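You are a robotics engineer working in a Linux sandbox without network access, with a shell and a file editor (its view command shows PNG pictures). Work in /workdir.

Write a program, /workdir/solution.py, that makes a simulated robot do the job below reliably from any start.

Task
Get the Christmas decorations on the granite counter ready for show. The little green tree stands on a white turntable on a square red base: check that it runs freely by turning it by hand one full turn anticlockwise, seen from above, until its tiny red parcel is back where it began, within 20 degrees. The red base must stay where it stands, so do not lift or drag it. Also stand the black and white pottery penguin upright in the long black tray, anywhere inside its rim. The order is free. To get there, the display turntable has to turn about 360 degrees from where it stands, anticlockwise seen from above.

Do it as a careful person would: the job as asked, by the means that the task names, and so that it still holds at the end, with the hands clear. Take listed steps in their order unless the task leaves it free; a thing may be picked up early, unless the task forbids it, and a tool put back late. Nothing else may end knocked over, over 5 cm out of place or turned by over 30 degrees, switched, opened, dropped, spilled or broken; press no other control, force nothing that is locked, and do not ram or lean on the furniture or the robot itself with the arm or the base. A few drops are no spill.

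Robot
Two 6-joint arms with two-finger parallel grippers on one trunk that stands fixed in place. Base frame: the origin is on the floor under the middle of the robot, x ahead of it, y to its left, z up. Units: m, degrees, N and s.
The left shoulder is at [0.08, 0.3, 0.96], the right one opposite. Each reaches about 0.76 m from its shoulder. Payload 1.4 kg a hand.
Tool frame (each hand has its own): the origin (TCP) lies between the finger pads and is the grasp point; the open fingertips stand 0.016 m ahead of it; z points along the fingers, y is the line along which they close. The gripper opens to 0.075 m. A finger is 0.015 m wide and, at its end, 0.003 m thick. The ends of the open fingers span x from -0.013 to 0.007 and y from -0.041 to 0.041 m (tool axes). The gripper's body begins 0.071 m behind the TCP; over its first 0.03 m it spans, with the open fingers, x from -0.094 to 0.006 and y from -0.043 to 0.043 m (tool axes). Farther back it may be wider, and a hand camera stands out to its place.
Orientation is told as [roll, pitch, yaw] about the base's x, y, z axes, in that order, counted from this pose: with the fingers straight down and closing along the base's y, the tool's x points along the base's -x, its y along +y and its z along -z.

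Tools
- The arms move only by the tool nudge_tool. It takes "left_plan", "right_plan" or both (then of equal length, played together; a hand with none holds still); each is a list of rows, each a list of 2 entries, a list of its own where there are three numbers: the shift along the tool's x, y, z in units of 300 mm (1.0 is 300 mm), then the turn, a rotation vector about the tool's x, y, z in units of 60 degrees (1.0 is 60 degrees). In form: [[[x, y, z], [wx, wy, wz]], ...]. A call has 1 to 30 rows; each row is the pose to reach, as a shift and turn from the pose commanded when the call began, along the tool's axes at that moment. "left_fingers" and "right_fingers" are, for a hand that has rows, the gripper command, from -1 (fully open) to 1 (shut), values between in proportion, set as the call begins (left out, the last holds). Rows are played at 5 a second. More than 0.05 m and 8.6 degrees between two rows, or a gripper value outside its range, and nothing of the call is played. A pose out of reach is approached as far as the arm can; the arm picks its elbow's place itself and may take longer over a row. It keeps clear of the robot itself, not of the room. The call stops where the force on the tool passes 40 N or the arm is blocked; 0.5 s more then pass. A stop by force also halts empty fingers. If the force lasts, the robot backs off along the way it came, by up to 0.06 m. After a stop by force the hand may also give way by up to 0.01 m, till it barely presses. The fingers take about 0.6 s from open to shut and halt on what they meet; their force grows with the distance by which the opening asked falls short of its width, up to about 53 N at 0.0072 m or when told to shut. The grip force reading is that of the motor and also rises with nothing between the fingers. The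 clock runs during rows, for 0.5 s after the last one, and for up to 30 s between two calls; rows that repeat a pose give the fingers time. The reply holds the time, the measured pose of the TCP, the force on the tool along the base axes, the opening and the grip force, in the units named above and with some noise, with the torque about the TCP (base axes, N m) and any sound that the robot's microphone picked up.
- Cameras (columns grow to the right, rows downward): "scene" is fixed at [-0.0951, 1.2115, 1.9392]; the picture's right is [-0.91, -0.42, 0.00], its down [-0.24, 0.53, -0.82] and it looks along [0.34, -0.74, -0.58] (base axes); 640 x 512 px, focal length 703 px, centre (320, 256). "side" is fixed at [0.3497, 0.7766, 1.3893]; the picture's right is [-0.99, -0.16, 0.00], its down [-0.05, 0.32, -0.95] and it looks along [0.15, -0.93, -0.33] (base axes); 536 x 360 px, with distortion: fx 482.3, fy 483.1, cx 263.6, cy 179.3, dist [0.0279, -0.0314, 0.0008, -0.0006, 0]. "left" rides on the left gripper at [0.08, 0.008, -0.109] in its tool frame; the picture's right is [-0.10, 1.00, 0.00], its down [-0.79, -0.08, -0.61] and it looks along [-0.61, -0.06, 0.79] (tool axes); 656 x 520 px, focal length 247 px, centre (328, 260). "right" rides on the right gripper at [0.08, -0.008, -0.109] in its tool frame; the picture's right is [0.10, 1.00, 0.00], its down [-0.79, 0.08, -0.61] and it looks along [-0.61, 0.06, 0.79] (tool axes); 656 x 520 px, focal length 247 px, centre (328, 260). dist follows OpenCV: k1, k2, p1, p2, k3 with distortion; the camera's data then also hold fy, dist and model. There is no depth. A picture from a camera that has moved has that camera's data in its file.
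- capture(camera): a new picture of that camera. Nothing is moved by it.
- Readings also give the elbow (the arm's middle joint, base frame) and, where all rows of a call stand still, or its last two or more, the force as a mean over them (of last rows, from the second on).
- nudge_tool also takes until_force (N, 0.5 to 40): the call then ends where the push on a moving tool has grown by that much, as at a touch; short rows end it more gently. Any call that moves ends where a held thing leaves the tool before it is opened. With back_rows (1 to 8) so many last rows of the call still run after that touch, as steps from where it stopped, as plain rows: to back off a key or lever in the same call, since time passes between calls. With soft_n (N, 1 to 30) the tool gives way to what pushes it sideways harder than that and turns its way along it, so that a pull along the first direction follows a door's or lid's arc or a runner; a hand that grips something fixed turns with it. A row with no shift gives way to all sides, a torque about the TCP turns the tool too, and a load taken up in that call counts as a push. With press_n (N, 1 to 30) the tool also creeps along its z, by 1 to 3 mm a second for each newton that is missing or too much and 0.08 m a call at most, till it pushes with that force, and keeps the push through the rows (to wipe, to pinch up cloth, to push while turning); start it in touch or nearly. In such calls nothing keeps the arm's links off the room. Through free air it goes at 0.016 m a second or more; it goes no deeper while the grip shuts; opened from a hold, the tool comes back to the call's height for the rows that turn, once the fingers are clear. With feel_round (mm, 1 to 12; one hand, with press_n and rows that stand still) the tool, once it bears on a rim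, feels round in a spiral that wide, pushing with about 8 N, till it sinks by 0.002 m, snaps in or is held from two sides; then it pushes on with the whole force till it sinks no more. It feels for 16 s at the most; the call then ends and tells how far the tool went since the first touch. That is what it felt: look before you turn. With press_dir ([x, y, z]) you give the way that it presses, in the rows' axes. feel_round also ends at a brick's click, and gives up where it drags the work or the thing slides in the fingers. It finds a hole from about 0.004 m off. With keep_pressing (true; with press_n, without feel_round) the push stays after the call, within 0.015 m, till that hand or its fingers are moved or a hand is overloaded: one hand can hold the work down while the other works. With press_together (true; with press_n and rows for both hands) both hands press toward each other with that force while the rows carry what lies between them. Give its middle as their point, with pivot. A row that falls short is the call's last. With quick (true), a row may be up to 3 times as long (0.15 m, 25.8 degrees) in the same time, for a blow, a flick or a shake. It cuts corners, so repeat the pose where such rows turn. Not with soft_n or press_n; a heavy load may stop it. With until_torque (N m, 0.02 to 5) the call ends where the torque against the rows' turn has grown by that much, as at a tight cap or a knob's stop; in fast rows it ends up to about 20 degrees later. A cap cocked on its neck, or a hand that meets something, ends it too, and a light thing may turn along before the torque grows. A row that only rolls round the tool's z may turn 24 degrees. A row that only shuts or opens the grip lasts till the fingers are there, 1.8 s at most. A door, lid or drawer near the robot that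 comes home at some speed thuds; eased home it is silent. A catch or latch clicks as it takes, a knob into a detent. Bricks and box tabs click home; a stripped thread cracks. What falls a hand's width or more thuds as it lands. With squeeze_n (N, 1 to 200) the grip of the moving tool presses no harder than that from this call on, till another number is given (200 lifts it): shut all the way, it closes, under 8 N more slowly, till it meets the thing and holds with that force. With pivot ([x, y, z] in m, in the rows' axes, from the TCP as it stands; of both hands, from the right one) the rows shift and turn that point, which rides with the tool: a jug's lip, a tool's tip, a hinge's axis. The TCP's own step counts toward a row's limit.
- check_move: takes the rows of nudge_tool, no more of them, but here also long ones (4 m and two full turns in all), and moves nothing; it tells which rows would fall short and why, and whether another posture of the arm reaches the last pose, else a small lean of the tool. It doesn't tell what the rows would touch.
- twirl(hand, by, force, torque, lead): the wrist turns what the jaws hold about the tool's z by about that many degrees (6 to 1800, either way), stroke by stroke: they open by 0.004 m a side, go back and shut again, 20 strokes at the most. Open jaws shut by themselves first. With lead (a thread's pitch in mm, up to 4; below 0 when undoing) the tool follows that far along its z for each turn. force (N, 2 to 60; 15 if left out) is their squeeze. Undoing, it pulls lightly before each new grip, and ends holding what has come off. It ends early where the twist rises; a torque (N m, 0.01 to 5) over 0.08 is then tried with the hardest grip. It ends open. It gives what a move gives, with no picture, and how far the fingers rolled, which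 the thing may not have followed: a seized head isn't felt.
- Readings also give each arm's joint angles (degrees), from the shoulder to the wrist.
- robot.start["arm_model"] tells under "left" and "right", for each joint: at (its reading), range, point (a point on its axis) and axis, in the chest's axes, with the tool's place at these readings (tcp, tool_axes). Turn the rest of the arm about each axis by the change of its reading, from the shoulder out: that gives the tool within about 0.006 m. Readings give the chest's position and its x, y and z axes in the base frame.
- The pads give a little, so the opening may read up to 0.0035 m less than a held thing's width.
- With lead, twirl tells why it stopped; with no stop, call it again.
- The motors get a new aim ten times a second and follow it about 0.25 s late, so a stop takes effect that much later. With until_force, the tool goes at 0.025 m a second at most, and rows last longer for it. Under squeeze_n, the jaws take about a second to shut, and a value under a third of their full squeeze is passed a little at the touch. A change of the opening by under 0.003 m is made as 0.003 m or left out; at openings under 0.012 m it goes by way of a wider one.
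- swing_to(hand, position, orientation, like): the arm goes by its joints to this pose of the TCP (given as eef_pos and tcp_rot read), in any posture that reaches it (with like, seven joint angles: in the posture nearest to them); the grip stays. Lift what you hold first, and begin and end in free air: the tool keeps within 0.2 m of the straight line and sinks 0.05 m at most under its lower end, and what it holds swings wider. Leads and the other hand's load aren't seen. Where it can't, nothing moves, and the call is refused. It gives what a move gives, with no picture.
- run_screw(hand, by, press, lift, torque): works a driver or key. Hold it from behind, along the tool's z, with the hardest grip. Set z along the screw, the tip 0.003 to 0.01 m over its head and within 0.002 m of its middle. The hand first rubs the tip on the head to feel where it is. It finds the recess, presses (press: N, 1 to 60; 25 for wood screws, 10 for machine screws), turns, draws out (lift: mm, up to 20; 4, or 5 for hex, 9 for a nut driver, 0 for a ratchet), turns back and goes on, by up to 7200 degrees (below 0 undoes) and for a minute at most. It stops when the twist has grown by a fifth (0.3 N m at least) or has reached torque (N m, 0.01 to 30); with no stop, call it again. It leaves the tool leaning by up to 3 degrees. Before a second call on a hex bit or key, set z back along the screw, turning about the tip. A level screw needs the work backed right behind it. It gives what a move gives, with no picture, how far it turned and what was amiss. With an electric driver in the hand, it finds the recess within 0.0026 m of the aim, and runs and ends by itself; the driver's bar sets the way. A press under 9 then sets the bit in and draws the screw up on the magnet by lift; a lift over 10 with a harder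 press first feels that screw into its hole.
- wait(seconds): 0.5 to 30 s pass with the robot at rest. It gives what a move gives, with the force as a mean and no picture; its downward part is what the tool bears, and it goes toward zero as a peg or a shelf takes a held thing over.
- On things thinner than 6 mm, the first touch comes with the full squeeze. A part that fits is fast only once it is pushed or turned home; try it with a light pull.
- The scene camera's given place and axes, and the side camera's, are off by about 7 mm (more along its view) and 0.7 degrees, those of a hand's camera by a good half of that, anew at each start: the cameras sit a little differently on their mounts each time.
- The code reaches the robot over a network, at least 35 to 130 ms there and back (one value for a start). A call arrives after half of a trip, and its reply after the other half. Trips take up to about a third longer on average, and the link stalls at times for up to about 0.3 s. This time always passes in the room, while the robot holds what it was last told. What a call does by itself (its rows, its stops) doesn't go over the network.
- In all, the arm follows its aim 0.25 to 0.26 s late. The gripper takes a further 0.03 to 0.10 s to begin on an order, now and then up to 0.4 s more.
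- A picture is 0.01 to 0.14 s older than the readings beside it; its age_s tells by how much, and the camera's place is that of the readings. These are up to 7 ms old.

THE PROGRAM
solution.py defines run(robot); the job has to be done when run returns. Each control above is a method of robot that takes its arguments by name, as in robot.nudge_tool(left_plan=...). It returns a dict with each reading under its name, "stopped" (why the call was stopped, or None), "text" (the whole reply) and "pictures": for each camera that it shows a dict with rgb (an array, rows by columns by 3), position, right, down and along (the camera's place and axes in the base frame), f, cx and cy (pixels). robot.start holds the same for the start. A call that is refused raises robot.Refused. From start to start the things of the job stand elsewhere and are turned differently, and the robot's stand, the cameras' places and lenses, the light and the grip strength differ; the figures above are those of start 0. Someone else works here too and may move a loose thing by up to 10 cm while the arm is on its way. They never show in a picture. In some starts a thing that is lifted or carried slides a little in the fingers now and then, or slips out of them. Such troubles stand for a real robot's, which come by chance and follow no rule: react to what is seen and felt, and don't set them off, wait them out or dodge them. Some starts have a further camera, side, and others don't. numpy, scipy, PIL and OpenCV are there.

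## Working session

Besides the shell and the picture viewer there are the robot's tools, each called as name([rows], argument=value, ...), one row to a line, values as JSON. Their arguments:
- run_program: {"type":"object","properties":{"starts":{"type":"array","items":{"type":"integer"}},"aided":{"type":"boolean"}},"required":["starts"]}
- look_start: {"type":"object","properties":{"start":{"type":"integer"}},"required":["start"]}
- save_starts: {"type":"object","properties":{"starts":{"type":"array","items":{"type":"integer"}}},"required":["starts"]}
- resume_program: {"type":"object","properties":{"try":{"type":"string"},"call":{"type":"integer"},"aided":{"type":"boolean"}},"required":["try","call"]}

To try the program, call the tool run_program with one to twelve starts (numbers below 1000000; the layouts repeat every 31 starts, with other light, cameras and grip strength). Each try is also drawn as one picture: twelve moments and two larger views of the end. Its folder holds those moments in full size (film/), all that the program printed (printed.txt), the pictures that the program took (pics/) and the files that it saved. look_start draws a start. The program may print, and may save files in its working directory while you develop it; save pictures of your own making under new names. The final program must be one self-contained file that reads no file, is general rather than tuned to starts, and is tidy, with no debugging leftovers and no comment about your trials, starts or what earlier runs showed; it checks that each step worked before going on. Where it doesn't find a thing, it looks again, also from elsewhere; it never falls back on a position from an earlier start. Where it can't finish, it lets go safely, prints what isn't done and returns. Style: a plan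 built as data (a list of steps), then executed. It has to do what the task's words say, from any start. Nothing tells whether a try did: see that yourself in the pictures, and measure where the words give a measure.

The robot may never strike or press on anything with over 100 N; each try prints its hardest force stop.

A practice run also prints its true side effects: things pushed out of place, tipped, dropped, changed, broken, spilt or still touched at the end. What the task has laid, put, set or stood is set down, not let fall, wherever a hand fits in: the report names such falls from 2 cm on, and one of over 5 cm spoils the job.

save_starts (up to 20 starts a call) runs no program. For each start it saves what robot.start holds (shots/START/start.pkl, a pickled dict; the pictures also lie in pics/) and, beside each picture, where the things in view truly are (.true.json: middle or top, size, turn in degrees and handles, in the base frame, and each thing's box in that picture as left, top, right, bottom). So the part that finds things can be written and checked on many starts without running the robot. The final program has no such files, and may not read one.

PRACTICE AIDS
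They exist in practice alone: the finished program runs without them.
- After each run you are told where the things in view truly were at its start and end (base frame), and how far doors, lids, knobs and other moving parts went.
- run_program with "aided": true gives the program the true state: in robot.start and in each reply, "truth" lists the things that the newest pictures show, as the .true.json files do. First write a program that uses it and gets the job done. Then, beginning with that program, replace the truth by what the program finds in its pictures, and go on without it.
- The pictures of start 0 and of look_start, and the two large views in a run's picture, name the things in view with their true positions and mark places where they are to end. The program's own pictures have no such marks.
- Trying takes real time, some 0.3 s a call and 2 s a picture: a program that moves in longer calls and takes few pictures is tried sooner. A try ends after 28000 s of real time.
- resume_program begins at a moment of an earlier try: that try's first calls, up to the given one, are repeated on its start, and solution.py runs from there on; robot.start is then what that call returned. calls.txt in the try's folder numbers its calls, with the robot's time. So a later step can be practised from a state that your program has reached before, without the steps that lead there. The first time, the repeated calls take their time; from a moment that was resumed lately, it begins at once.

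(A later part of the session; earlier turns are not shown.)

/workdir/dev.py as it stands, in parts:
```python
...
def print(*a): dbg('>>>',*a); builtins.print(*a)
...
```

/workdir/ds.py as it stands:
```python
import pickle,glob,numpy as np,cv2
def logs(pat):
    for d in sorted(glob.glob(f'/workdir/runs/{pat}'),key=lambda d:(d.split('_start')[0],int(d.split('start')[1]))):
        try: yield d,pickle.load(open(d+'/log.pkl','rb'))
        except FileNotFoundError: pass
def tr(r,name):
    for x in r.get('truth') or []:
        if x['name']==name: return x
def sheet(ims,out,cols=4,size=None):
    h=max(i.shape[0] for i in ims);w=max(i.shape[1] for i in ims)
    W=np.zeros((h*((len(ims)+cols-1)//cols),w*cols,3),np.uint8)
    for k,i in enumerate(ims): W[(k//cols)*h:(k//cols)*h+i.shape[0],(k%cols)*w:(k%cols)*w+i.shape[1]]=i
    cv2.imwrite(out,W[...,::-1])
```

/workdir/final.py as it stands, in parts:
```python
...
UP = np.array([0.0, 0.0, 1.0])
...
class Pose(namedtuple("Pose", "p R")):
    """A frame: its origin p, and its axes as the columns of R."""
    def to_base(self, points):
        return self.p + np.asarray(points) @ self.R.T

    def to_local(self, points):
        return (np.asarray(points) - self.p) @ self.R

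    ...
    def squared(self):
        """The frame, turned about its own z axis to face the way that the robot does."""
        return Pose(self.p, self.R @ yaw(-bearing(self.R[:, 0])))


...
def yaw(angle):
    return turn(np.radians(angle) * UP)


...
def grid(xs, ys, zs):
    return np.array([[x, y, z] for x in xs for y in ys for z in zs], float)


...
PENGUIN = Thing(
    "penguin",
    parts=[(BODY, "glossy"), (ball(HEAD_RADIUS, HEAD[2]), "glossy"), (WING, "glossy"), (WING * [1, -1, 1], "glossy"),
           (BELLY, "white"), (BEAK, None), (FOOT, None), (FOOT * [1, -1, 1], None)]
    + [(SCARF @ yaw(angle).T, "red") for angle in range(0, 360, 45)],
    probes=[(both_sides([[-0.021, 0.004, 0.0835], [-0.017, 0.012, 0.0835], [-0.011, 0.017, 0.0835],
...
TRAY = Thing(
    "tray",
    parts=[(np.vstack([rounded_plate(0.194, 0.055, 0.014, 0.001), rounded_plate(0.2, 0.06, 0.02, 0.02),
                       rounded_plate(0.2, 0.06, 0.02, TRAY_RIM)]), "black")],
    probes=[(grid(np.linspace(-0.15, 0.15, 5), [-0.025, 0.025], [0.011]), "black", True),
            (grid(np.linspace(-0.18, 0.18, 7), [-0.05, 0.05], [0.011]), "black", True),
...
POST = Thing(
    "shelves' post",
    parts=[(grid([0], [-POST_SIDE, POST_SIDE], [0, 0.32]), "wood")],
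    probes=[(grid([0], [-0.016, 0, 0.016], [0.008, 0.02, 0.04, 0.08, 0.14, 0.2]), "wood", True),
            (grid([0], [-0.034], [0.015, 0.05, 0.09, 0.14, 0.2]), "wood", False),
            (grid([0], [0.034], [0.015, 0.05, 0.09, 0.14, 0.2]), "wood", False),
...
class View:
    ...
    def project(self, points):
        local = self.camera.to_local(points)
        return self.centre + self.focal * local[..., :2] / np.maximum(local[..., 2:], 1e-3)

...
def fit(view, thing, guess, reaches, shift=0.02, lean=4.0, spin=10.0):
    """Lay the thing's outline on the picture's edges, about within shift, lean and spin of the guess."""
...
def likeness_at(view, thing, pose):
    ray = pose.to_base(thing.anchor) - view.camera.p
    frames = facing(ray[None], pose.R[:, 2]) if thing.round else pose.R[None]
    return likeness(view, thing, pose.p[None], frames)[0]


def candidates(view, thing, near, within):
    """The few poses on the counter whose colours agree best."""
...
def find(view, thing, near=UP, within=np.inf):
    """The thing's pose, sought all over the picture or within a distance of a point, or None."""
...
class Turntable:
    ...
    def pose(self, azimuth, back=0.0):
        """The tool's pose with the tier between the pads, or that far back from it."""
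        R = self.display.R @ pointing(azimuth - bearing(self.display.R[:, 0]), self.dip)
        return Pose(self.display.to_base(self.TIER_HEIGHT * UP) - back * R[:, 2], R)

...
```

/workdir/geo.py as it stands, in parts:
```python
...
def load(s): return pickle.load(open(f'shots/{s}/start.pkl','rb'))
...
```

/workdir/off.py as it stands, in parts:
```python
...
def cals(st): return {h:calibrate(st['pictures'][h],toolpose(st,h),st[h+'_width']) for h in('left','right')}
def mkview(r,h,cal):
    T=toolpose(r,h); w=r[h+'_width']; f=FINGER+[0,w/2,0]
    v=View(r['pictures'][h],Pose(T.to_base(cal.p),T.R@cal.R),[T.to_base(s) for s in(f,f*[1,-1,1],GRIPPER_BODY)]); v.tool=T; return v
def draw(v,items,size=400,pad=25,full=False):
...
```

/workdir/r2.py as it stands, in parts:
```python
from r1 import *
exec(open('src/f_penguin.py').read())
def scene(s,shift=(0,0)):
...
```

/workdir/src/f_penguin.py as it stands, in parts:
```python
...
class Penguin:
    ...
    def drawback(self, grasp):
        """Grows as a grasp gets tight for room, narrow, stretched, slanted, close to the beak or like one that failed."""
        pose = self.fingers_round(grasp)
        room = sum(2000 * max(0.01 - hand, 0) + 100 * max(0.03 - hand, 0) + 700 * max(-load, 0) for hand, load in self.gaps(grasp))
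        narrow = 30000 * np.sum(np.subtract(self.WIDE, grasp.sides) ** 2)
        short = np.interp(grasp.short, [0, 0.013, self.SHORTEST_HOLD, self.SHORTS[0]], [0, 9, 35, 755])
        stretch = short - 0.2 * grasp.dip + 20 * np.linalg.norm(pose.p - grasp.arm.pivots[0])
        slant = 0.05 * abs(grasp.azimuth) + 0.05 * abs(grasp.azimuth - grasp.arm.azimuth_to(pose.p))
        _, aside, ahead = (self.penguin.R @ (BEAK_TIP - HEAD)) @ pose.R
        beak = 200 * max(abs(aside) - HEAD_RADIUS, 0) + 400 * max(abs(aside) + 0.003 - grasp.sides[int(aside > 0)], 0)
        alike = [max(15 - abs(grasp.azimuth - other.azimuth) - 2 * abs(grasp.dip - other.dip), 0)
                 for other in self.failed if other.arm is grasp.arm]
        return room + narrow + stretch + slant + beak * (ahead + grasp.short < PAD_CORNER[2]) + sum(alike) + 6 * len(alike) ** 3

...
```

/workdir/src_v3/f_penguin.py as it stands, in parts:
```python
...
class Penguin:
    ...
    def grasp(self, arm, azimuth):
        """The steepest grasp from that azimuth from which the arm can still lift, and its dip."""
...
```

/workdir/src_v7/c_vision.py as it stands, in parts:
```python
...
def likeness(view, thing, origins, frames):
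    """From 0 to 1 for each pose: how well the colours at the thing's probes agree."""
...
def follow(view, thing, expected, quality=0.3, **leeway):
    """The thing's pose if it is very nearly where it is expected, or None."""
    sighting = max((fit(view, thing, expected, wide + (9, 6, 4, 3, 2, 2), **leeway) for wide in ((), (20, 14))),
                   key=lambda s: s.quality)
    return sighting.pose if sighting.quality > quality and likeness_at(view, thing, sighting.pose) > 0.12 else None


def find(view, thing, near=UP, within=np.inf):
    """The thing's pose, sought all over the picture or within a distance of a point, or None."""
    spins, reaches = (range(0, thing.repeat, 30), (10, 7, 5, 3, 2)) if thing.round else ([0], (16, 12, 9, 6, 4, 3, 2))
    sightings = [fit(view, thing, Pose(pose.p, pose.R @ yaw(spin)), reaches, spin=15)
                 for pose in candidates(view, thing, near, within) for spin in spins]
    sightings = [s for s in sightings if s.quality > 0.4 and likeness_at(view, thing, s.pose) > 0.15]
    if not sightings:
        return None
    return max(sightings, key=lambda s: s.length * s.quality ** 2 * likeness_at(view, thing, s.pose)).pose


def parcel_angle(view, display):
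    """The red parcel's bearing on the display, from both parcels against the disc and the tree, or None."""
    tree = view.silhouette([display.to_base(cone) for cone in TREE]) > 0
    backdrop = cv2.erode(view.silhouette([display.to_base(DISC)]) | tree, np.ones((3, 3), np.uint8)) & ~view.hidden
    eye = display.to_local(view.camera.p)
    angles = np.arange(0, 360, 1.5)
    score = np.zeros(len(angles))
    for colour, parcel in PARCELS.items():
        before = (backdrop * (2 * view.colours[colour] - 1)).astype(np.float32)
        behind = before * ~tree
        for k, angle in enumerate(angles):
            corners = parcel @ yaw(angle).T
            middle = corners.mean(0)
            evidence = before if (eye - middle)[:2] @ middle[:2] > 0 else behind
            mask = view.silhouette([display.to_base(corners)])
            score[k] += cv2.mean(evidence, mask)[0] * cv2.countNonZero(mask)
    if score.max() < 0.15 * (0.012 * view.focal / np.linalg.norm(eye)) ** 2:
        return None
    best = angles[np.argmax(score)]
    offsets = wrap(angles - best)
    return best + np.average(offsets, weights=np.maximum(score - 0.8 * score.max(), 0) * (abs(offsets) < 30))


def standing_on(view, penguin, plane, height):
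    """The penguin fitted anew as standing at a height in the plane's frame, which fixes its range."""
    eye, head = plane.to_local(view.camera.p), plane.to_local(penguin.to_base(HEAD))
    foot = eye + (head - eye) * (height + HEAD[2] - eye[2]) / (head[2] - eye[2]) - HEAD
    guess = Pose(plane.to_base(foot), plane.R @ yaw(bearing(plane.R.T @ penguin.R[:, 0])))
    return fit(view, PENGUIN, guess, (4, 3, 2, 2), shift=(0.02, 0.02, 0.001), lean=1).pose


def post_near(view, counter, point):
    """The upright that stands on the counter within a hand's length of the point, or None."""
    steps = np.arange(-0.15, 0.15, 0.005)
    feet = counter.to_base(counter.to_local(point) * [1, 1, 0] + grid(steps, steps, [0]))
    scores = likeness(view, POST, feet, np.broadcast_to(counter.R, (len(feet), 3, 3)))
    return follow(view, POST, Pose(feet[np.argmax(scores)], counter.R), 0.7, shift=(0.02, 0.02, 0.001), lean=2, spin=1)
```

View /workdir/pics/p2.png

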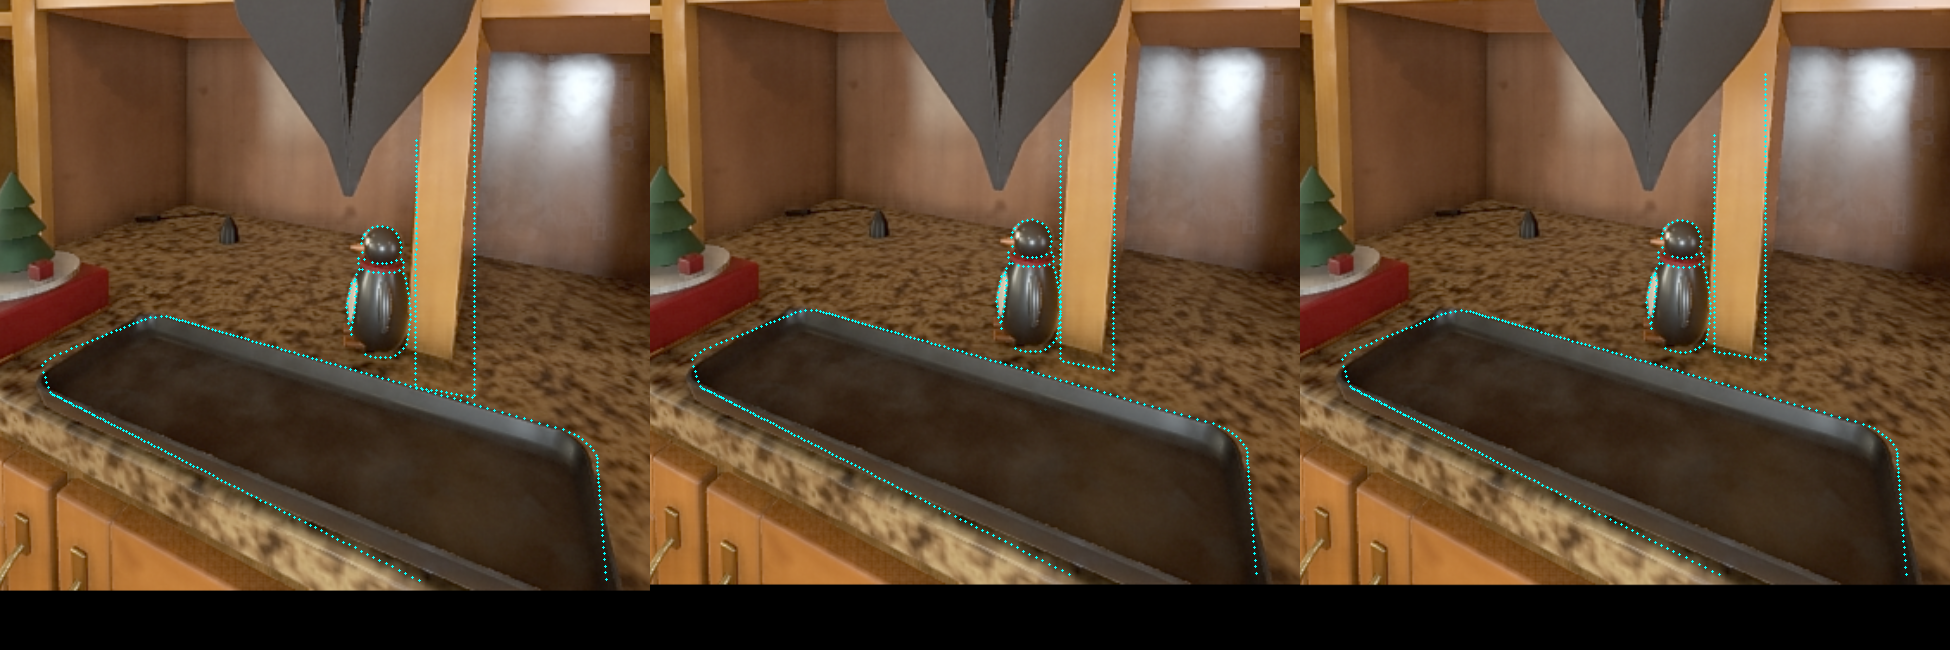

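```bash
cd /workdir && cat > p3.py <<'E'
from off import *
import pickle,glob,os
from multiprocessing import Pool
cv2.setNumThreads(1)
def go(d):
    out=[]
    try: st=pickle.load(open(f'{d}/start.pkl','rb')); L=pickle.load(open(f'{d}/log.pkl','rb'))
    except Exception as e: return out
    cal=cals(st)
    for step,h,r,n in L:
        if not (step.startswith('survey') or step.startswith('check_tray')): continue
        v=mkview(r,h,cal[h]); tr=find(v,TRAY); pe=find(v,PENGUIN)
        if tr is None or pe is None: out.append((d[5:],n,h,step[:6],None)); continue
        s=fit(v,TRAY,tr,(2,)); corners=v.project(tr.to_base(grid([-.2,.2],[-.06,.06],[0.01])))
        inside=((corners>0)&(corners<v.size)).all(1).sum()
        out.append((d[5:],n,h,step[:6],(s.quality,np.degrees(np.arccos(tr.R[2,2])),np.degrees(np.arccos(tr.R[:,2]@pe.R[:,2])),1000*tr.to_local(pe.p)[2],inside)))
    return out
if __name__=='__main__':
    ds=[d for d in sorted(glob.glob('runs/*')) if int(d[5:8])>=22]
    R=sum(Pool(os.cpu_count()).map(go,ds),[]); pickle.dump(R,open('p3.pkl','wb'))
    print(len(R),[r[:4] for r in R if r[4] is None])
    R=[r for r in R if r[4]]
    A=np.array([r[4] for r in R])
    for lo,hi in((0,.6),(.6,.7),(.7,.8),(.8,.9),(.9,1.1)):
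        m=(A[:,0]>=lo)&(A[:,0]<hi); print(lo,m.sum(),np.percentile(A[m,2],[50,90,100]) if m.any() else '',np.percentile(abs(A[m,3]),[50,90,100]) if m.any() else '')
    for r in sorted(R,key=lambda r:r[4][0])[:25]: print(r[:4],np.round(r[4],2))
E
nproc; time python p3.py
```

```text
2
257 [('024_start38', 68, 'right', 'survey'), ('024_start57', 61, 'right', 'survey'), ('024_start57', 67, 'right', 'survey'), ('024_start57', 73, 'right', 'survey'), ('024_start57', 79, 'right', 'survey'), ('024_start57', 85, 'right', 'survey'), ('024_start57', 91, 'right', 'survey'), ('024_start57', 97, 'right', 'survey'), ('028_start21', 3, 'right', 'survey'), ('028_start21', 21, 'right', 'survey'), ('028_start21', 25, 'right', 'survey'), ('028_start21', 27, 'right', 'survey'), ('029_start21', 3, 'right', 'survey'), ('029_start21', 21, 'right', 'survey'), ('029_start21', 41, 'right', 'survey'), ('035_start67', 74, 'right', 'survey'), ('035_start67', 76, 'right', 'survey'), ('035_start67', 78, 'right', 'survey'), ('035_start67', 82, 'left', 'survey'), ('035_start67', 84, 'left', 'survey'), ('035_start67', 86, 'left', 'survey'), ('035_start67', 90, 'right', 'survey'), ('035_start67', 92, 'right', 'survey'), ('035_start67', 94, 'right', 'survey'), ('035_start67', 98, 'left', 'survey'), ('035_start67', 100, 'left', 'survey'), ('035_start67', 102, 'left', 'survey'), ('035_start67', 106, 'right', 'survey'), ('035_start67', 108, 'right', 'survey'), ('035_start67', 110, 'right', 'survey'), ('035_start67', 114, 'left', 'survey'), ('035_start67', 116, 'left', 'survey'), ('035_start67', 118, 'left', 'survey'), ('035_start67', 122, 'right', 'survey'), ('035_start67', 124, 'right', 'survey'), ('035_start67', 126, 'right', 'survey'), ('035_start67', 130, 'left', 'survey'), ('035_start67', 132, 'left',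 'survey'), ('035_start67', 134, 'left', 'survey'), ('035_start67', 138, 'right', 'survey'), ('035_start67', 140, 'right', 'survey'), ('035_start67', 142, 'right', 'survey'), ('035_start67', 146, 'left', 'survey'), ('035_start67', 148, 'left', 'survey'), ('035_start67', 150, 'left', 'survey'), ('035_start67', 154, 'right', 'survey'), ('035_start67', 156, 'right', 'survey'), ('035_start67', 158, 'right', 'survey'), ('035_start67', 162, 'left', 'survey'), ('035_start67', 164, 'left', 'survey'), ('035_start67', 166, 'left', 'survey'), ('035_start67', 170, 'right', 'survey'), ('035_start67', 172, 'right', 'survey'), ('035_start67', 174, 'right', 'survey'), ('035_start67', 178, 'left', 'survey'), ('035_start67', 180, 'left', 'survey'), ('035_start67', 182, 'left', 'survey')]
0 2 [5.1862 5.4125 5.4691] [4.8484 5.1643 5.2433]
0.6 5 [3.9373 6.0572 6.4169] [ 7.069  10.4917 11.8443]
0.7 24 [2.821  4.7227 8.9897] [ 3.692  12.168  68.1147]
0.8 82 [1.4908 3.2054 6.0504] [ 2.3639  8.6656 46.0262]
0.9 87 [1.4146 4.3726 7.5898] [ 2.3903  9.2868 34.8667]
('037_start119', 28, 'right', 'survey') [ 0.59  4.8   4.9  -4.45  3.  ]
('037_start181', 5, 'right', 'survey') [ 0.6   5.27  5.47 -5.24  3.  ]
('024_start57', 52, 'right', 'survey') [ 0.64  5.28  6.42 -7.07  4.  ]
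('035_start69', 129, 'right', 'check_') [ 0.68  3.98  5.52 -3.44  4.  ]
('023_start0', 96, 'right', 'check_') [  0.68   4.2    3.94 -11.84   4.  ]
('023_start7', 114, 'right', 'check_') [0.69 1.38 2.25 2.82 4.  ]
('023_start0', 56, 'right', 'survey') [ 0.7   4.35  2.61 -8.46  3.  ]
('024_start55', 54, 'right', 'survey') [0.71 4.54 1.66 0.32 3.  ]
('037_start119', 39, 'right', 'survey') [0.72 2.16 1.31 0.6  3.  ]
('036_start10', 3, 'right', 'survey') [ 0.72  2.06  0.07 -3.91  4.  ]
('035_start88', 96, 'left', 'check_') [0.72 1.9  4.79 8.97 4.  ]
('023_start7', 88, 'right', 'survey') [ 0.72  1.47  1.68 -3.94  4.  ]
('024_start41', 93, 'left', 'check_') [0.74 2.71 3.96 1.52 3.  ]
('036_start10', 31, 'left', 'check_') [0.75 3.26 3.9  4.4  3.  ]
('035_start70', 80, 'right', 'check_') [0.75 5.67 4.19 1.58 4.  ]
('035_start72', 106, 'left', 'check_') [0.75 3.47 4.57 2.2  3.  ]
('035_start69', 58, 'right', 'survey') [  0.75   3.94   2.88 -13.83   4.  ]
('036_start16', 31, 'left', 'check_') [0.76 0.93 3.35 3.47 3.  ]
('024_start41', 63, 'right', 'survey') [ 0.76  1.31  0.47 -4.2   4.  ]
('023_start6', 88, 'left', 'check_') [ 0.77  3.22  3.76 -7.91  3.  ]
('035_start75', 124, 'left', 'check_') [ 0.77  2.87  1.24 -0.63  3.  ]
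('023_start7', 69, 'right', 'survey') [ 0.77  1.3   0.99 -5.34  4.  ]
('024_start57', 93, 'right', 'survey') [0.77 2.82 3.3  2.04 4.  ]
('023_start0', 67, 'right', 'survey') [ 0.78  4.17  2.04 -3.98  3.  ]
('035_start70', 56, 'right', 'survey') [  0.78   6.     6.08 -13.54   3.  ]
real	7m42.417s
user	13m53.186s
sys	0m3.219s
```

```bash
cd /workdir && cat > p4.py <<'E'
from off import *
import pickle
ims=[]
for run,want in [('037_start119',28),('037_start181',5),('024_start57',52),('023_start0',56),('024_start55',54),('035_start70',56)]:
    st=pickle.load(open(f'runs/{run}/start.pkl','rb')); L=pickle.load(open(f'runs/{run}/log.pkl','rb')); cal=cals(st)
    step,h,r,n=[l for l in L if l[3]==want][0]
    v=mkview(r,h,cal[h]); pe=find(v,PENGUIN); print(run,pe.R[:,2])
    S=[]
    for c in candidates(v,TRAY,UP,np.inf):
        for reaches in ((16,12,9,6,4,3,2),(9,6,4,3,2),(5,4,3,2)):
            s=fit(v,TRAY,c,reaches,spin=15); S.append(s)
            print('  ',c.p,reaches[0],round(s.quality,2),round(s.length),round(likeness_at(v,TRAY,s.pose),2),s.pose.p,s.pose.R[:,2])
    ims.append(draw(v,[(TRAY,find(v,TRAY))],600))
    ims.append(draw(v,[(TRAY,max(S,key=lambda s:s.quality).pose)],600))
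cv2.imwrite('pics/p2.png',np.vstack([np.hstack(ims[i:i+4]) for i in(0,4,8)])[...,::-1])
E
python p4.py
```

```text
037_start119 [-0.0176  0.0058  0.9998]
   [0.6201 0.0313 0.9586] 16 0.59 86 0.59 [0.5944 0.0146 0.9696] [0.0253 0.0797 0.9965]
   [0.6201 0.0313 0.9586] 9 0.75 90 0.54 [0.5965 0.0132 0.9715] [0.089  0.0099 0.996 ]
   [0.6201 0.0313 0.9586] 5 0.64 89 0.59 [0.5996 0.0173 0.969 ] [0.0791 0.0027 0.9969]
   [0.6067 0.0041 0.9576] 16 0.59 86 0.58 [0.5942 0.0145 0.9697] [0.0252 0.0796 0.9965]
   [0.6067 0.0041 0.9576] 9 0.9 89 0.7 [0.6044 0.0085 0.9584] [-0.0843  0.0153  0.9963]
   [0.6067 0.0041 0.9576] 5 0.73 91 0.67 [0.6122 0.0039 0.9541] [-0.0667 -0.033   0.9972]
   [0.5862 0.0325 0.9799] 16 0.61 85 0.48 [0.5817 0.0183 0.9807] [0.0875 0.0729 0.9935]
   [0.5862 0.0325 0.9799] 9 0.8 88 0.44 [0.5848 0.015  0.9755] [0.0156 0.0139 0.9998]
   [0.5862 0.0325 0.9799] 5 0.61 90 0.42 [0.5933 0.0098 0.97  ] [ 0.0153 -0.0372  0.9992]
037_start181 [-0.014   0.0031  0.9999]
   [0.6322 0.0203 0.9466] 16 0.58 87 0.57 [0.5932 0.0145 0.9698] [0.0318 0.0836 0.996 ]
   [0.6322 0.0203 0.9466] 9 0.74 93 0.7 [0.6133 0.0077 0.9574] [0.0287 0.0071 0.9996]
   [0.6322 0.0203 0.9466] 5 0.74 93 0.7 [0.6131 0.0079 0.9575] [0.0297 0.0075 0.9995]
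   [ 0.6074 -0.0003  0.9687] 16 0.59 87 0.55 [0.5927 0.0145 0.9702] [0.0348 0.085  0.9958]
   [ 0.6074 -0.0003  0.9687] 9 0.74 93 0.7 [0.6131 0.0078 0.9575] [0.0294 0.0077 0.9995]
   [ 0.6074 -0.0003  0.9687] 5 0.59 92 0.75 [ 0.6052 -0.0026  0.9639] [0.0601 0.0025 0.9982]
   [0.5958 0.0339 0.9749] 16 0.58 87 0.55 [0.5925 0.0146 0.9703] [0.0338 0.0859 0.9957]
   [0.5958 0.0339 0.9749] 9 0.67 88 0.65 [0.5855 0.0177 0.978 ] [0.0985 0.0473 0.994 ]
   [0.5958 0.0339 0.9749] 5 0.6 91 0.52 [0.5914 0.0154 0.975 ] [0.1099 0.0077 0.9939]
024_start57 [-0.0439  0.0101  0.999 ]
   [0.6223 0.0026 0.959 ] 16 0.64 92 0.74 [0.5924 0.0098 0.9718] [0.0419 0.082  0.9958]
   [0.6223 0.0026 0.959 ] 9 0.7 94 0.77 [0.6129 0.0063 0.9587] [0.0373 0.0149 0.9992]
   [0.6223 0.0026 0.959 ] 5 0.7 94 0.77 [0.6128 0.0063 0.9588] [0.0379 0.0152 0.9992]
   [ 0.5901 -0.0017  0.9809] 16 0.63 92 0.74 [0.5911 0.0098 0.9729] [0.0485 0.0838 0.9953]
   [ 0.5901 -0.0017  0.9809] 9 0.63 91 0.61 [0.5752 0.0106 0.9861] [0.1116 0.0793 0.9906]
   [ 0.5901 -0.0017  0.9809] 5 0.58 93 0.68 [0.5768 0.0016 0.9862] [0.131  0.0537 0.9899]
   [0.633  0.0312 0.955 ] 16 0.62 92 0.74 [0.5941 0.0118 0.9703] [0.0344 0.0859 0.9957]
   [0.633  0.0312 0.955 ] 9 0.61 93 0.71 [0.6157 0.009  0.9566] [0.0296 0.014  0.9995]
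   [0.633  0.0312 0.955 ] 5 0.38 89 0.5 [0.6106 0.0199 0.9647] [0.1292 0.0135 0.9915]
023_start0 [-0.0167  0.0536  0.9984]
   [ 0.565  -0.1284  0.939 ] 16 0.73 100 0.6 [ 0.5526 -0.1344  0.9435] [-0.0239  0.0704  0.9972]
   [ 0.565  -0.1284  0.939 ] 9 0.75 101 0.61 [ 0.5534 -0.135   0.9431] [-0.0217  0.0652  0.9976]
   [ 0.565  -0.1284  0.939 ] 5 0.73 102 0.81 [ 0.5461 -0.1313  0.95  ] [0.0283 0.0448 0.9986]
   [ 0.5346 -0.1431  0.9563] 16 0.7 99 0.8 [ 0.5415 -0.1276  0.9526] [0.0251 0.0716 0.9971]
   [ 0.5346 -0.1431  0.9563] 9 0.74 100 0.72 [ 0.541  -0.132   0.9505] [-0.0331  0.0353  0.9988]
   [ 0.5346 -0.1431  0.9563] 5 0.64 100 0.62 [ 0.5351 -0.1391  0.9554] [-0.0085  0.0292  0.9995]
   [ 0.5815 -0.1556  0.9237] 16 0.74 100 0.6 [ 0.5528 -0.1345  0.9434] [-0.0249  0.0693  0.9973]
   [ 0.5815 -0.1556  0.9237] 9 0.8 104 0.6 [ 0.5575 -0.1387  0.9409] [-0.0164  0.0374  0.9992]
   [ 0.5815 -0.1556  0.9237] 5 0.81 104 0.6 [ 0.5576 -0.1387  0.9408] [-0.0167  0.0377  0.9992]
024_start55 [ 0.0543 -0.035   0.9979]
   [ 0.6016 -0.1227  0.925 ] 16 0.71 97 0.65 [ 0.5833 -0.1255  0.9367] [ 0.0772 -0.0174  0.9969]
   [ 0.6016 -0.1227  0.925 ] 9 0.89 101 0.64 [ 0.5899 -0.1299  0.9331] [ 0.1004 -0.0455  0.9939]
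   [ 0.6016 -0.1227  0.925 ] 5 0.89 101 0.64 [ 0.5898 -0.1298  0.9332] [ 0.1008 -0.0453  0.9939]
   [ 0.5689 -0.113   0.9466] 16 0.72 97 0.59 [ 0.5827 -0.1249  0.9373] [ 0.0809 -0.0145  0.9966]
   [ 0.5689 -0.113   0.9466] 9 0.61 95 0.6 [ 0.5727 -0.1187  0.9453] [0.1109 0.0062 0.9938]
   [ 0.5689 -0.113   0.9466] 5 0.64 93 0.59 [ 0.5637 -0.1135  0.9529] [0.135  0.0091 0.9908]
   [ 0.6277 -0.0833  0.9066] 16 0.62 98 0.38 [ 0.606  -0.0972  0.9191] [-0.0008  0.0187  0.9998]
   [ 0.6277 -0.0833  0.9066] 9 0.81 98 0.34 [ 0.6125 -0.1065  0.9155] [ 0.0251 -0.0387  0.9989]
   [ 0.6277 -0.0833  0.9066] 5 0.81 97 0.34 [ 0.6154 -0.1031  0.9132] [ 0.0154 -0.0361  0.9992]
035_start70 [0.0013 0.0681 0.9977]
   [ 0.5485 -0.0477  0.9485] 16 0.78 99 0.76 [ 0.5517 -0.0467  0.9422] [-0.0989  0.0338  0.9945]
   [ 0.5485 -0.0477  0.9485] 9 0.83 100 0.8 [ 0.5568 -0.0463  0.9424] [-0.0313  0.0398  0.9987]
   [ 0.5485 -0.0477  0.9485] 5 0.52 102 0.85 [ 0.5496 -0.0479  0.9465] [-0.0283 -0.0141  0.9995]
   [ 0.5817 -0.0346  0.9333] 16 0.78 98 0.74 [ 0.5514 -0.0461  0.9427] [-0.0913  0.0408  0.995 ]
   [ 0.5817 -0.0346  0.9333] 9 0.83 100 0.8 [ 0.5568 -0.0463  0.9423] [-0.0314  0.0397  0.9987]
   [ 0.5817 -0.0346  0.9333] 5 0.76 100 0.81 [ 0.5574 -0.0466  0.9421] [-0.0301  0.037   0.9989]
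   [ 0.5269 -0.0817  0.9644] 16 0.68 96 0.36 [ 0.5324 -0.0738  0.9586] [-0.0166  0.0227  0.9996]
   [ 0.5269 -0.0817  0.9644] 9 0.55 93 0.29 [ 0.5262 -0.0677  0.9644] [0.0358 0.0831 0.9959]
   [ 0.5269 -0.0817  0.9644] 5 0.55 93 0.29 [ 0.5252 -0.0684  0.9652] [0.0393 0.0846 0.9956]
```

View /workdir/pics/p2.png

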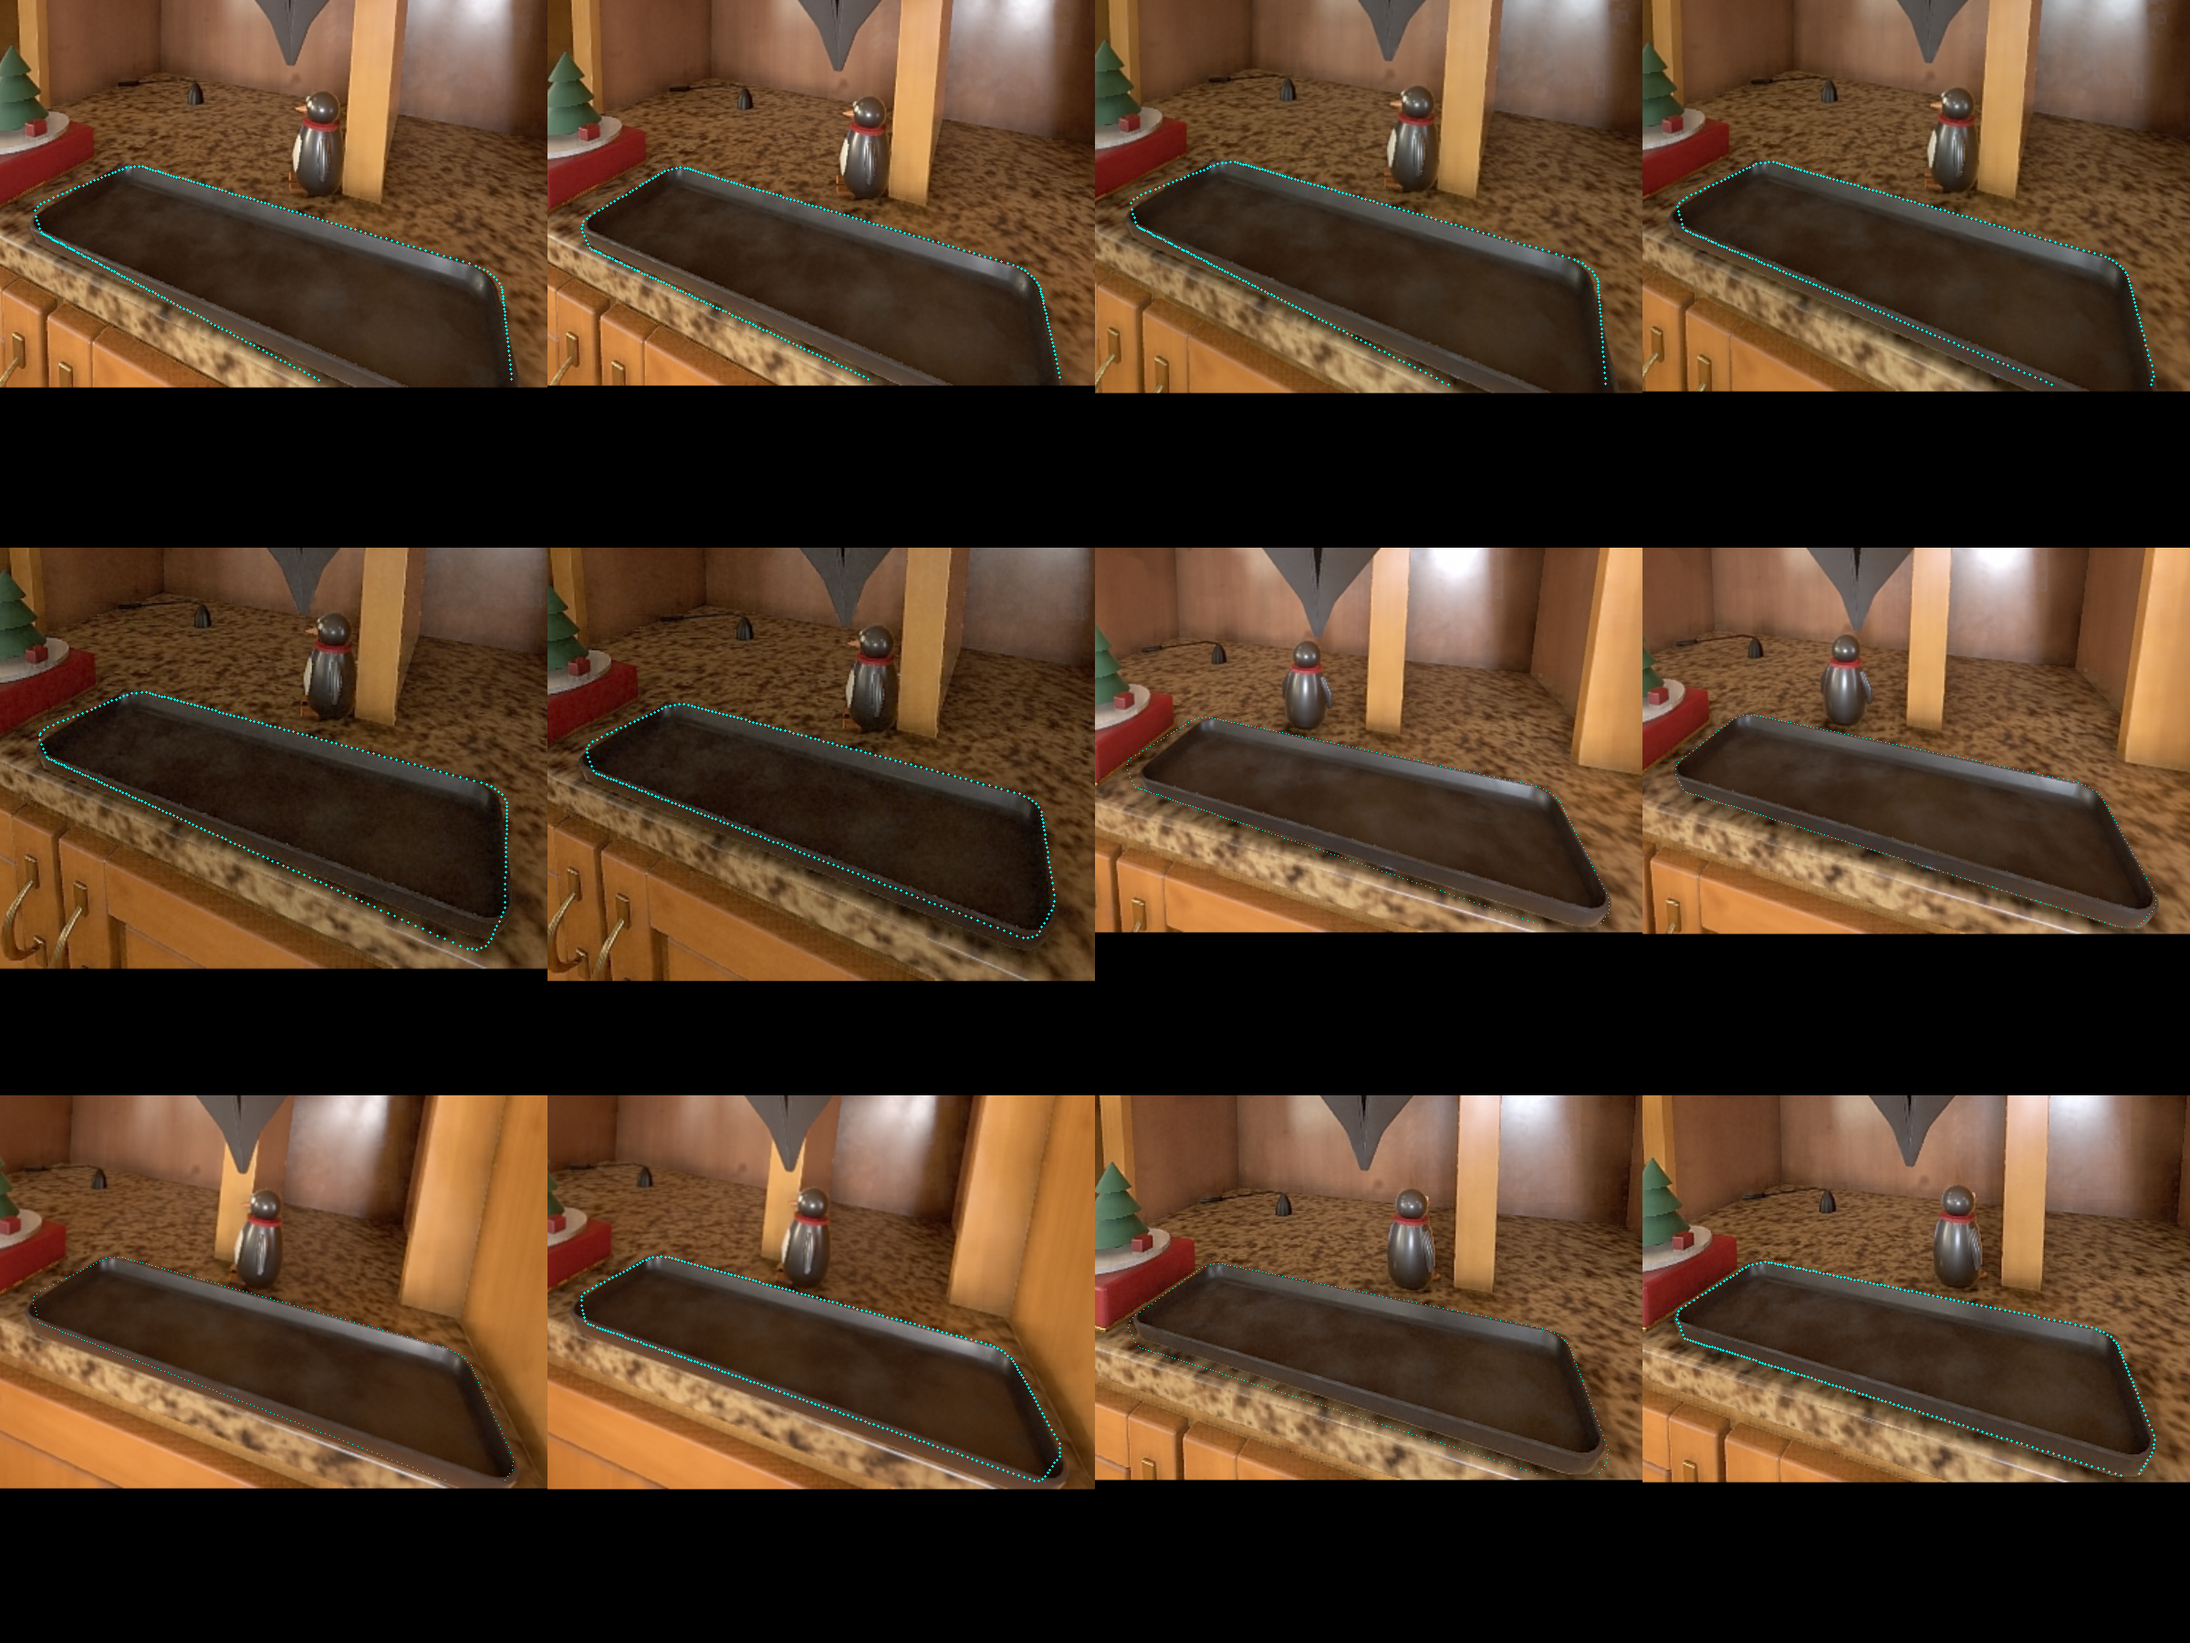

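```bash
cd /workdir && cp -r src src_v8 && python - <<'E'
import re
p='src/c_vision.py'; s=open(p).read()
old=s[s.index("    spins, reaches = (range(0, thing.repeat, 30)"):s.index("    sightings = [s for s in sightings if s.quality > 0.4")]
new='''    trials = [(spin, (10, 7, 5, 3, 2)) for spin in range(0, thing.repeat, 30)] if thing.round else \\
        [(0, wide + (9, 6, 4, 3, 2)) for wide in ((), (16, 12))]
    sightings = [fit(view, thing, Pose(pose.p, pose.R @ yaw(spin)), reaches, spin=15)
                 for pose in candidates(view, thing, near, within) for spin, reaches in trials]
'''
s=s.replace(old,new)
old=s[s.index("def post_near"):]
new='''def post_near(view, counter, point):
    """The upright that stands on the counter within a hand's length of the point, or None."""
    sightings = []
    for ahead in np.linspace(-0.12, 0.12, 9):
        feet = counter.to_base(counter.to_local(point) * [1, 1, 0] + grid([ahead], np.arange(-0.15, 0.15, 0.005), [0]))
        guess = Pose(feet[np.argmax(likeness(view, POST, feet, np.broadcast_to(counter.R, (len(feet), 3, 3))))], counter.R)
        sightings.append(fit(view, POST, guess, (9, 6, 4, 3, 2, 2), shift=(0.02, 0.02, 0.001), lean=2, spin=1))
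    return best_of(view, POST, sightings, 0.7)


'''
s=s.replace(old,new)
old=s[s.index("    sightings = [s for s in sightings if s.quality > 0.4"):s.index("def parcel_angle")]
s=s.replace(old,"    return best_of(view, thing, sightings, 0.4)\n\n\n")
s=s.replace('''def find(view, thing''','''def best_of(view, thing, sightings, quality):
    """The pose that agrees best in outline and colours, if any does so well enough."""
    sightings = [s for s in sightings if s.quality > quality and likeness_at(view, thing, s.pose) > 0.15]
    if not sightings:
        return None
    return max(sightings, key=lambda s: s.length * s.quality ** 2 * likeness_at(view, thing, s.pose)).pose


def find(view, thing''')
open(p,'w').write(s)
p='src/f_penguin.py'; s=open(p).read()
s=s.replace("np.interp(grasp.short, [0, 0.013, self.SHORTEST_HOLD, self.SHORTS[0]], [0, 9, 35, 755])","np.interp(grasp.short, [0, 0.013, 0.019, self.SHORTEST_HOLD, self.SHORTS[0]], [0, 9, 30, 60, 780])")
open(p,'w').write(s)
E
tail -c 300 src/c_vision.py; cat > p5.py <<'E'
from off import *
import pickle,glob,os
from multiprocessing import Pool
cv2.setNumThreads(1)
def old_post(view, counter, point):
    steps = np.arange(-0.15, 0.15, 0.005)
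    feet = counter.to_base(counter.to_local(point) * [1, 1, 0] + grid(steps, steps, [0]))
    scores = likeness(view, POST, feet, np.broadcast_to(counter.R, (len(feet), 3, 3)))
    return follow(view, POST, Pose(feet[np.argmax(scores)], counter.R), 0.7, shift=(0.02, 0.02, 0.001), lean=2, spin=1)
def go(d):
    out=[]
    try: st=pickle.load(open(f'{d}/start.pkl','rb')); L=pickle.load(open(f'{d}/log.pkl','rb'))
    except Exception as e: return out
    cal=cals(st); k=0
    for step,h,r,n in L:
        if not step.startswith('survey'): continue
        k+=1
        if k>4: break
        v=mkview(r,h,cal[h]); tr=find(v,TRAY); pe=find(v,PENGUIN)
        if tr is None or pe is None: continue
        c=tr.squared(); pe=standing_on(v,pe,c,0)
        f=lambda p: None if p is None else ((p.p-pe.p)[:2]*1000).round()
        t=time.time(); a=post_near(v,c,pe.p); t=time.time()-t
        out.append((d[5:],n,h,f(old_post(v,c,pe.p)),f(a),round(fit(v,TRAY,tr,(2,)).quality,2),round(t,1)))
    return out
if __name__=='__main__':
    ds=[d for d in sorted(glob.glob('runs/*')) if int(d[5:8]) in (24,35,36,37)]
    for R in Pool(2).map(go,ds):
        if R: print(R[0][0],' | '.join(f"{r[2][0]} {r[3]} {r[4]} q{r[5]}" for r in R),R[0][6])
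E
time python p5.py
```

```text
 0.005), [0]))
        guess = Pose(feet[np.argmax(likeness(view, POST, feet, np.broadcast_to(counter.R, (len(feet), 3, 3))))], counter.R)
        sightings.append(fit(view, POST, guess, (9, 6, 4, 3, 2, 2), shift=(0.02, 0.02, 0.001), lean=2, spin=1))
    return best_of(view, POST, sightings, 0.7)


024_start36 r [  3. -62.] [  3. -62.] q0.92 | l [  4. -64.] [  5. -65.] q0.9 0.2
024_start38 r [  4. -55.] [  6. -55.] q0.91 | r [  2. -56.] [  3. -56.] q0.9 | r [ -15. -152.] [ -11. -153.] q0.96 0.1
024_start41 r [  3. -59.] [  2. -59.] q0.89 | l [  1. -63.] [  1. -63.] q0.88 0.2
024_start48 r None None q0.84 | r None None q0.87 0.2
024_start52 r [  7. -95.] [ 11. -95.] q0.91 | r [  5. -95.] [  6. -96.] q0.86 0.2
024_start55 r None None q0.95 | r [39. 54.] [31. 51.] q0.89 0.2
024_start56 r [ -2. -65.] [ -5. -65.] q0.92 | r [ -3. -65.] [ -2. -65.] q0.88 0.2
024_start57 r [ -9. -55.] [ -9. -55.] q0.9 | r [-64. -65.] [ -6. -59.] q0.71 | r [-91. -93.] [-90. -93.] q0.85 0.2
024_start60 r None None q0.88 | r [43. -8.] None q0.86 0.1
024_start61 r [21. 62.] [22. 62.] q0.91 | r [20. 62.] [22. 63.] q0.86 | r [ -9. 127.] [ -7. 127.] q0.91 | r [ -8. 127.] [ -6. 128.] q0.92 0.1
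035_start67 r [  5. -60.] [  3. -61.] q0.88 | l [  5. -64.] [  6. -65.] q0.91 0.2
035_start69 r [  7. -55.] [ 29. -57.] q0.88 | r [  4. -56.] [ 24. -56.] q0.91 | r [  8. -57.] [ 30. -58.] q0.88 | r [  6. -57.] [ 26. -57.] q0.9 0.2
035_start70 r [  2. -77.] [ 20. -74.] q0.83 | r [  5. -80.] [  9. -80.] q0.84 0.2
035_start72 r [  9. -60.] [ 10. -60.] q0.92 | l [  3. -61.] [  3. -61.] q0.89 0.1
035_start75 r None None q0.97 | l [ -32. -156.] [ -32. -156.] q0.94 | r None None q0.97 | l [ -32. -157.] [ -32. -157.] q0.95 0.2
035_start79 r None None q0.87 | r None None q0.88 0.2
035_start83 r [  7. -96.] [ 12. -96.] q0.91 | r [  4. -95.] [  6. -95.] q0.9 0.2
035_start87 r [ -3. -66.] [ -2. -66.] q0.89 | r [ -1. -66.] [ -0. -66.] q0.92 0.2
035_start88 r [ -5. -55.] [ -5. -55.] q0.92 | l [-12. -51.] [-12. -51.] q0.88 0.2
035_start92 r [18. 62.] [21. 63.] q0.87 | r [19. 62.] [21. 63.] q0.85 0.1
036_start10 r [  3. -58.] [  5. -58.] q0.9 | l [  1. -63.] [  2. -63.] q0.96 0.2
036_start16 r None None q0.88 | l [ -22. -188.] [ -21. -189.] q0.84 0.2
036_start67 r [  4. -61.] [  3. -61.] q0.9 | l [  5. -65.] [  6. -65.] q0.88 0.2
036_start7 r [  5. -55.] [  4. -55.] q0.88 | r [  3. -55.] [  1. -55.] q0.93 0.2
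036_start75 r None None q0.95 | l [ -32. -157.] [ -32. -157.] q0.95 0.1
036_start88 r [-46. -67.] [ -7. -57.] q0.92 | r [ -7. -59.] [ -6. -58.] q0.84 | r [ -6. -57.] [ -6. -57.] q0.92 | r [ -8. -59.] [ -7. -59.] q0.81 0.2
037_start119 r [ -3. -55.] [ -3. -55.] q0.95 | l [-10. -53.] [-10. -53.] q0.9 | r [ -2. -55.] [ -3. -56.] q0.92 | r [ -6. -53.] [ -2. -53.] q0.92 0.2
037_start150 r [ -4. -57.] [ -6. -57.] q0.92 | r [ -8. -59.] [ -6. -59.] q0.81 0.1
037_start181 r None [ -4. -56.] q0.93 | r [-65. -63.] [ -7. -59.] q0.74 | r [ -4. -56.] [ -4. -56.] q0.91 | l [ -7. -53.] [ -8. -53.] q0.9 0.2
037_start88 r [-44. -66.] [ -7. -57.] q0.93 | r [ -7. -58.] [ -5. -58.] q0.82 0.2
real	2m26.317s
user	4m36.253s
sys	0m1.987s
```

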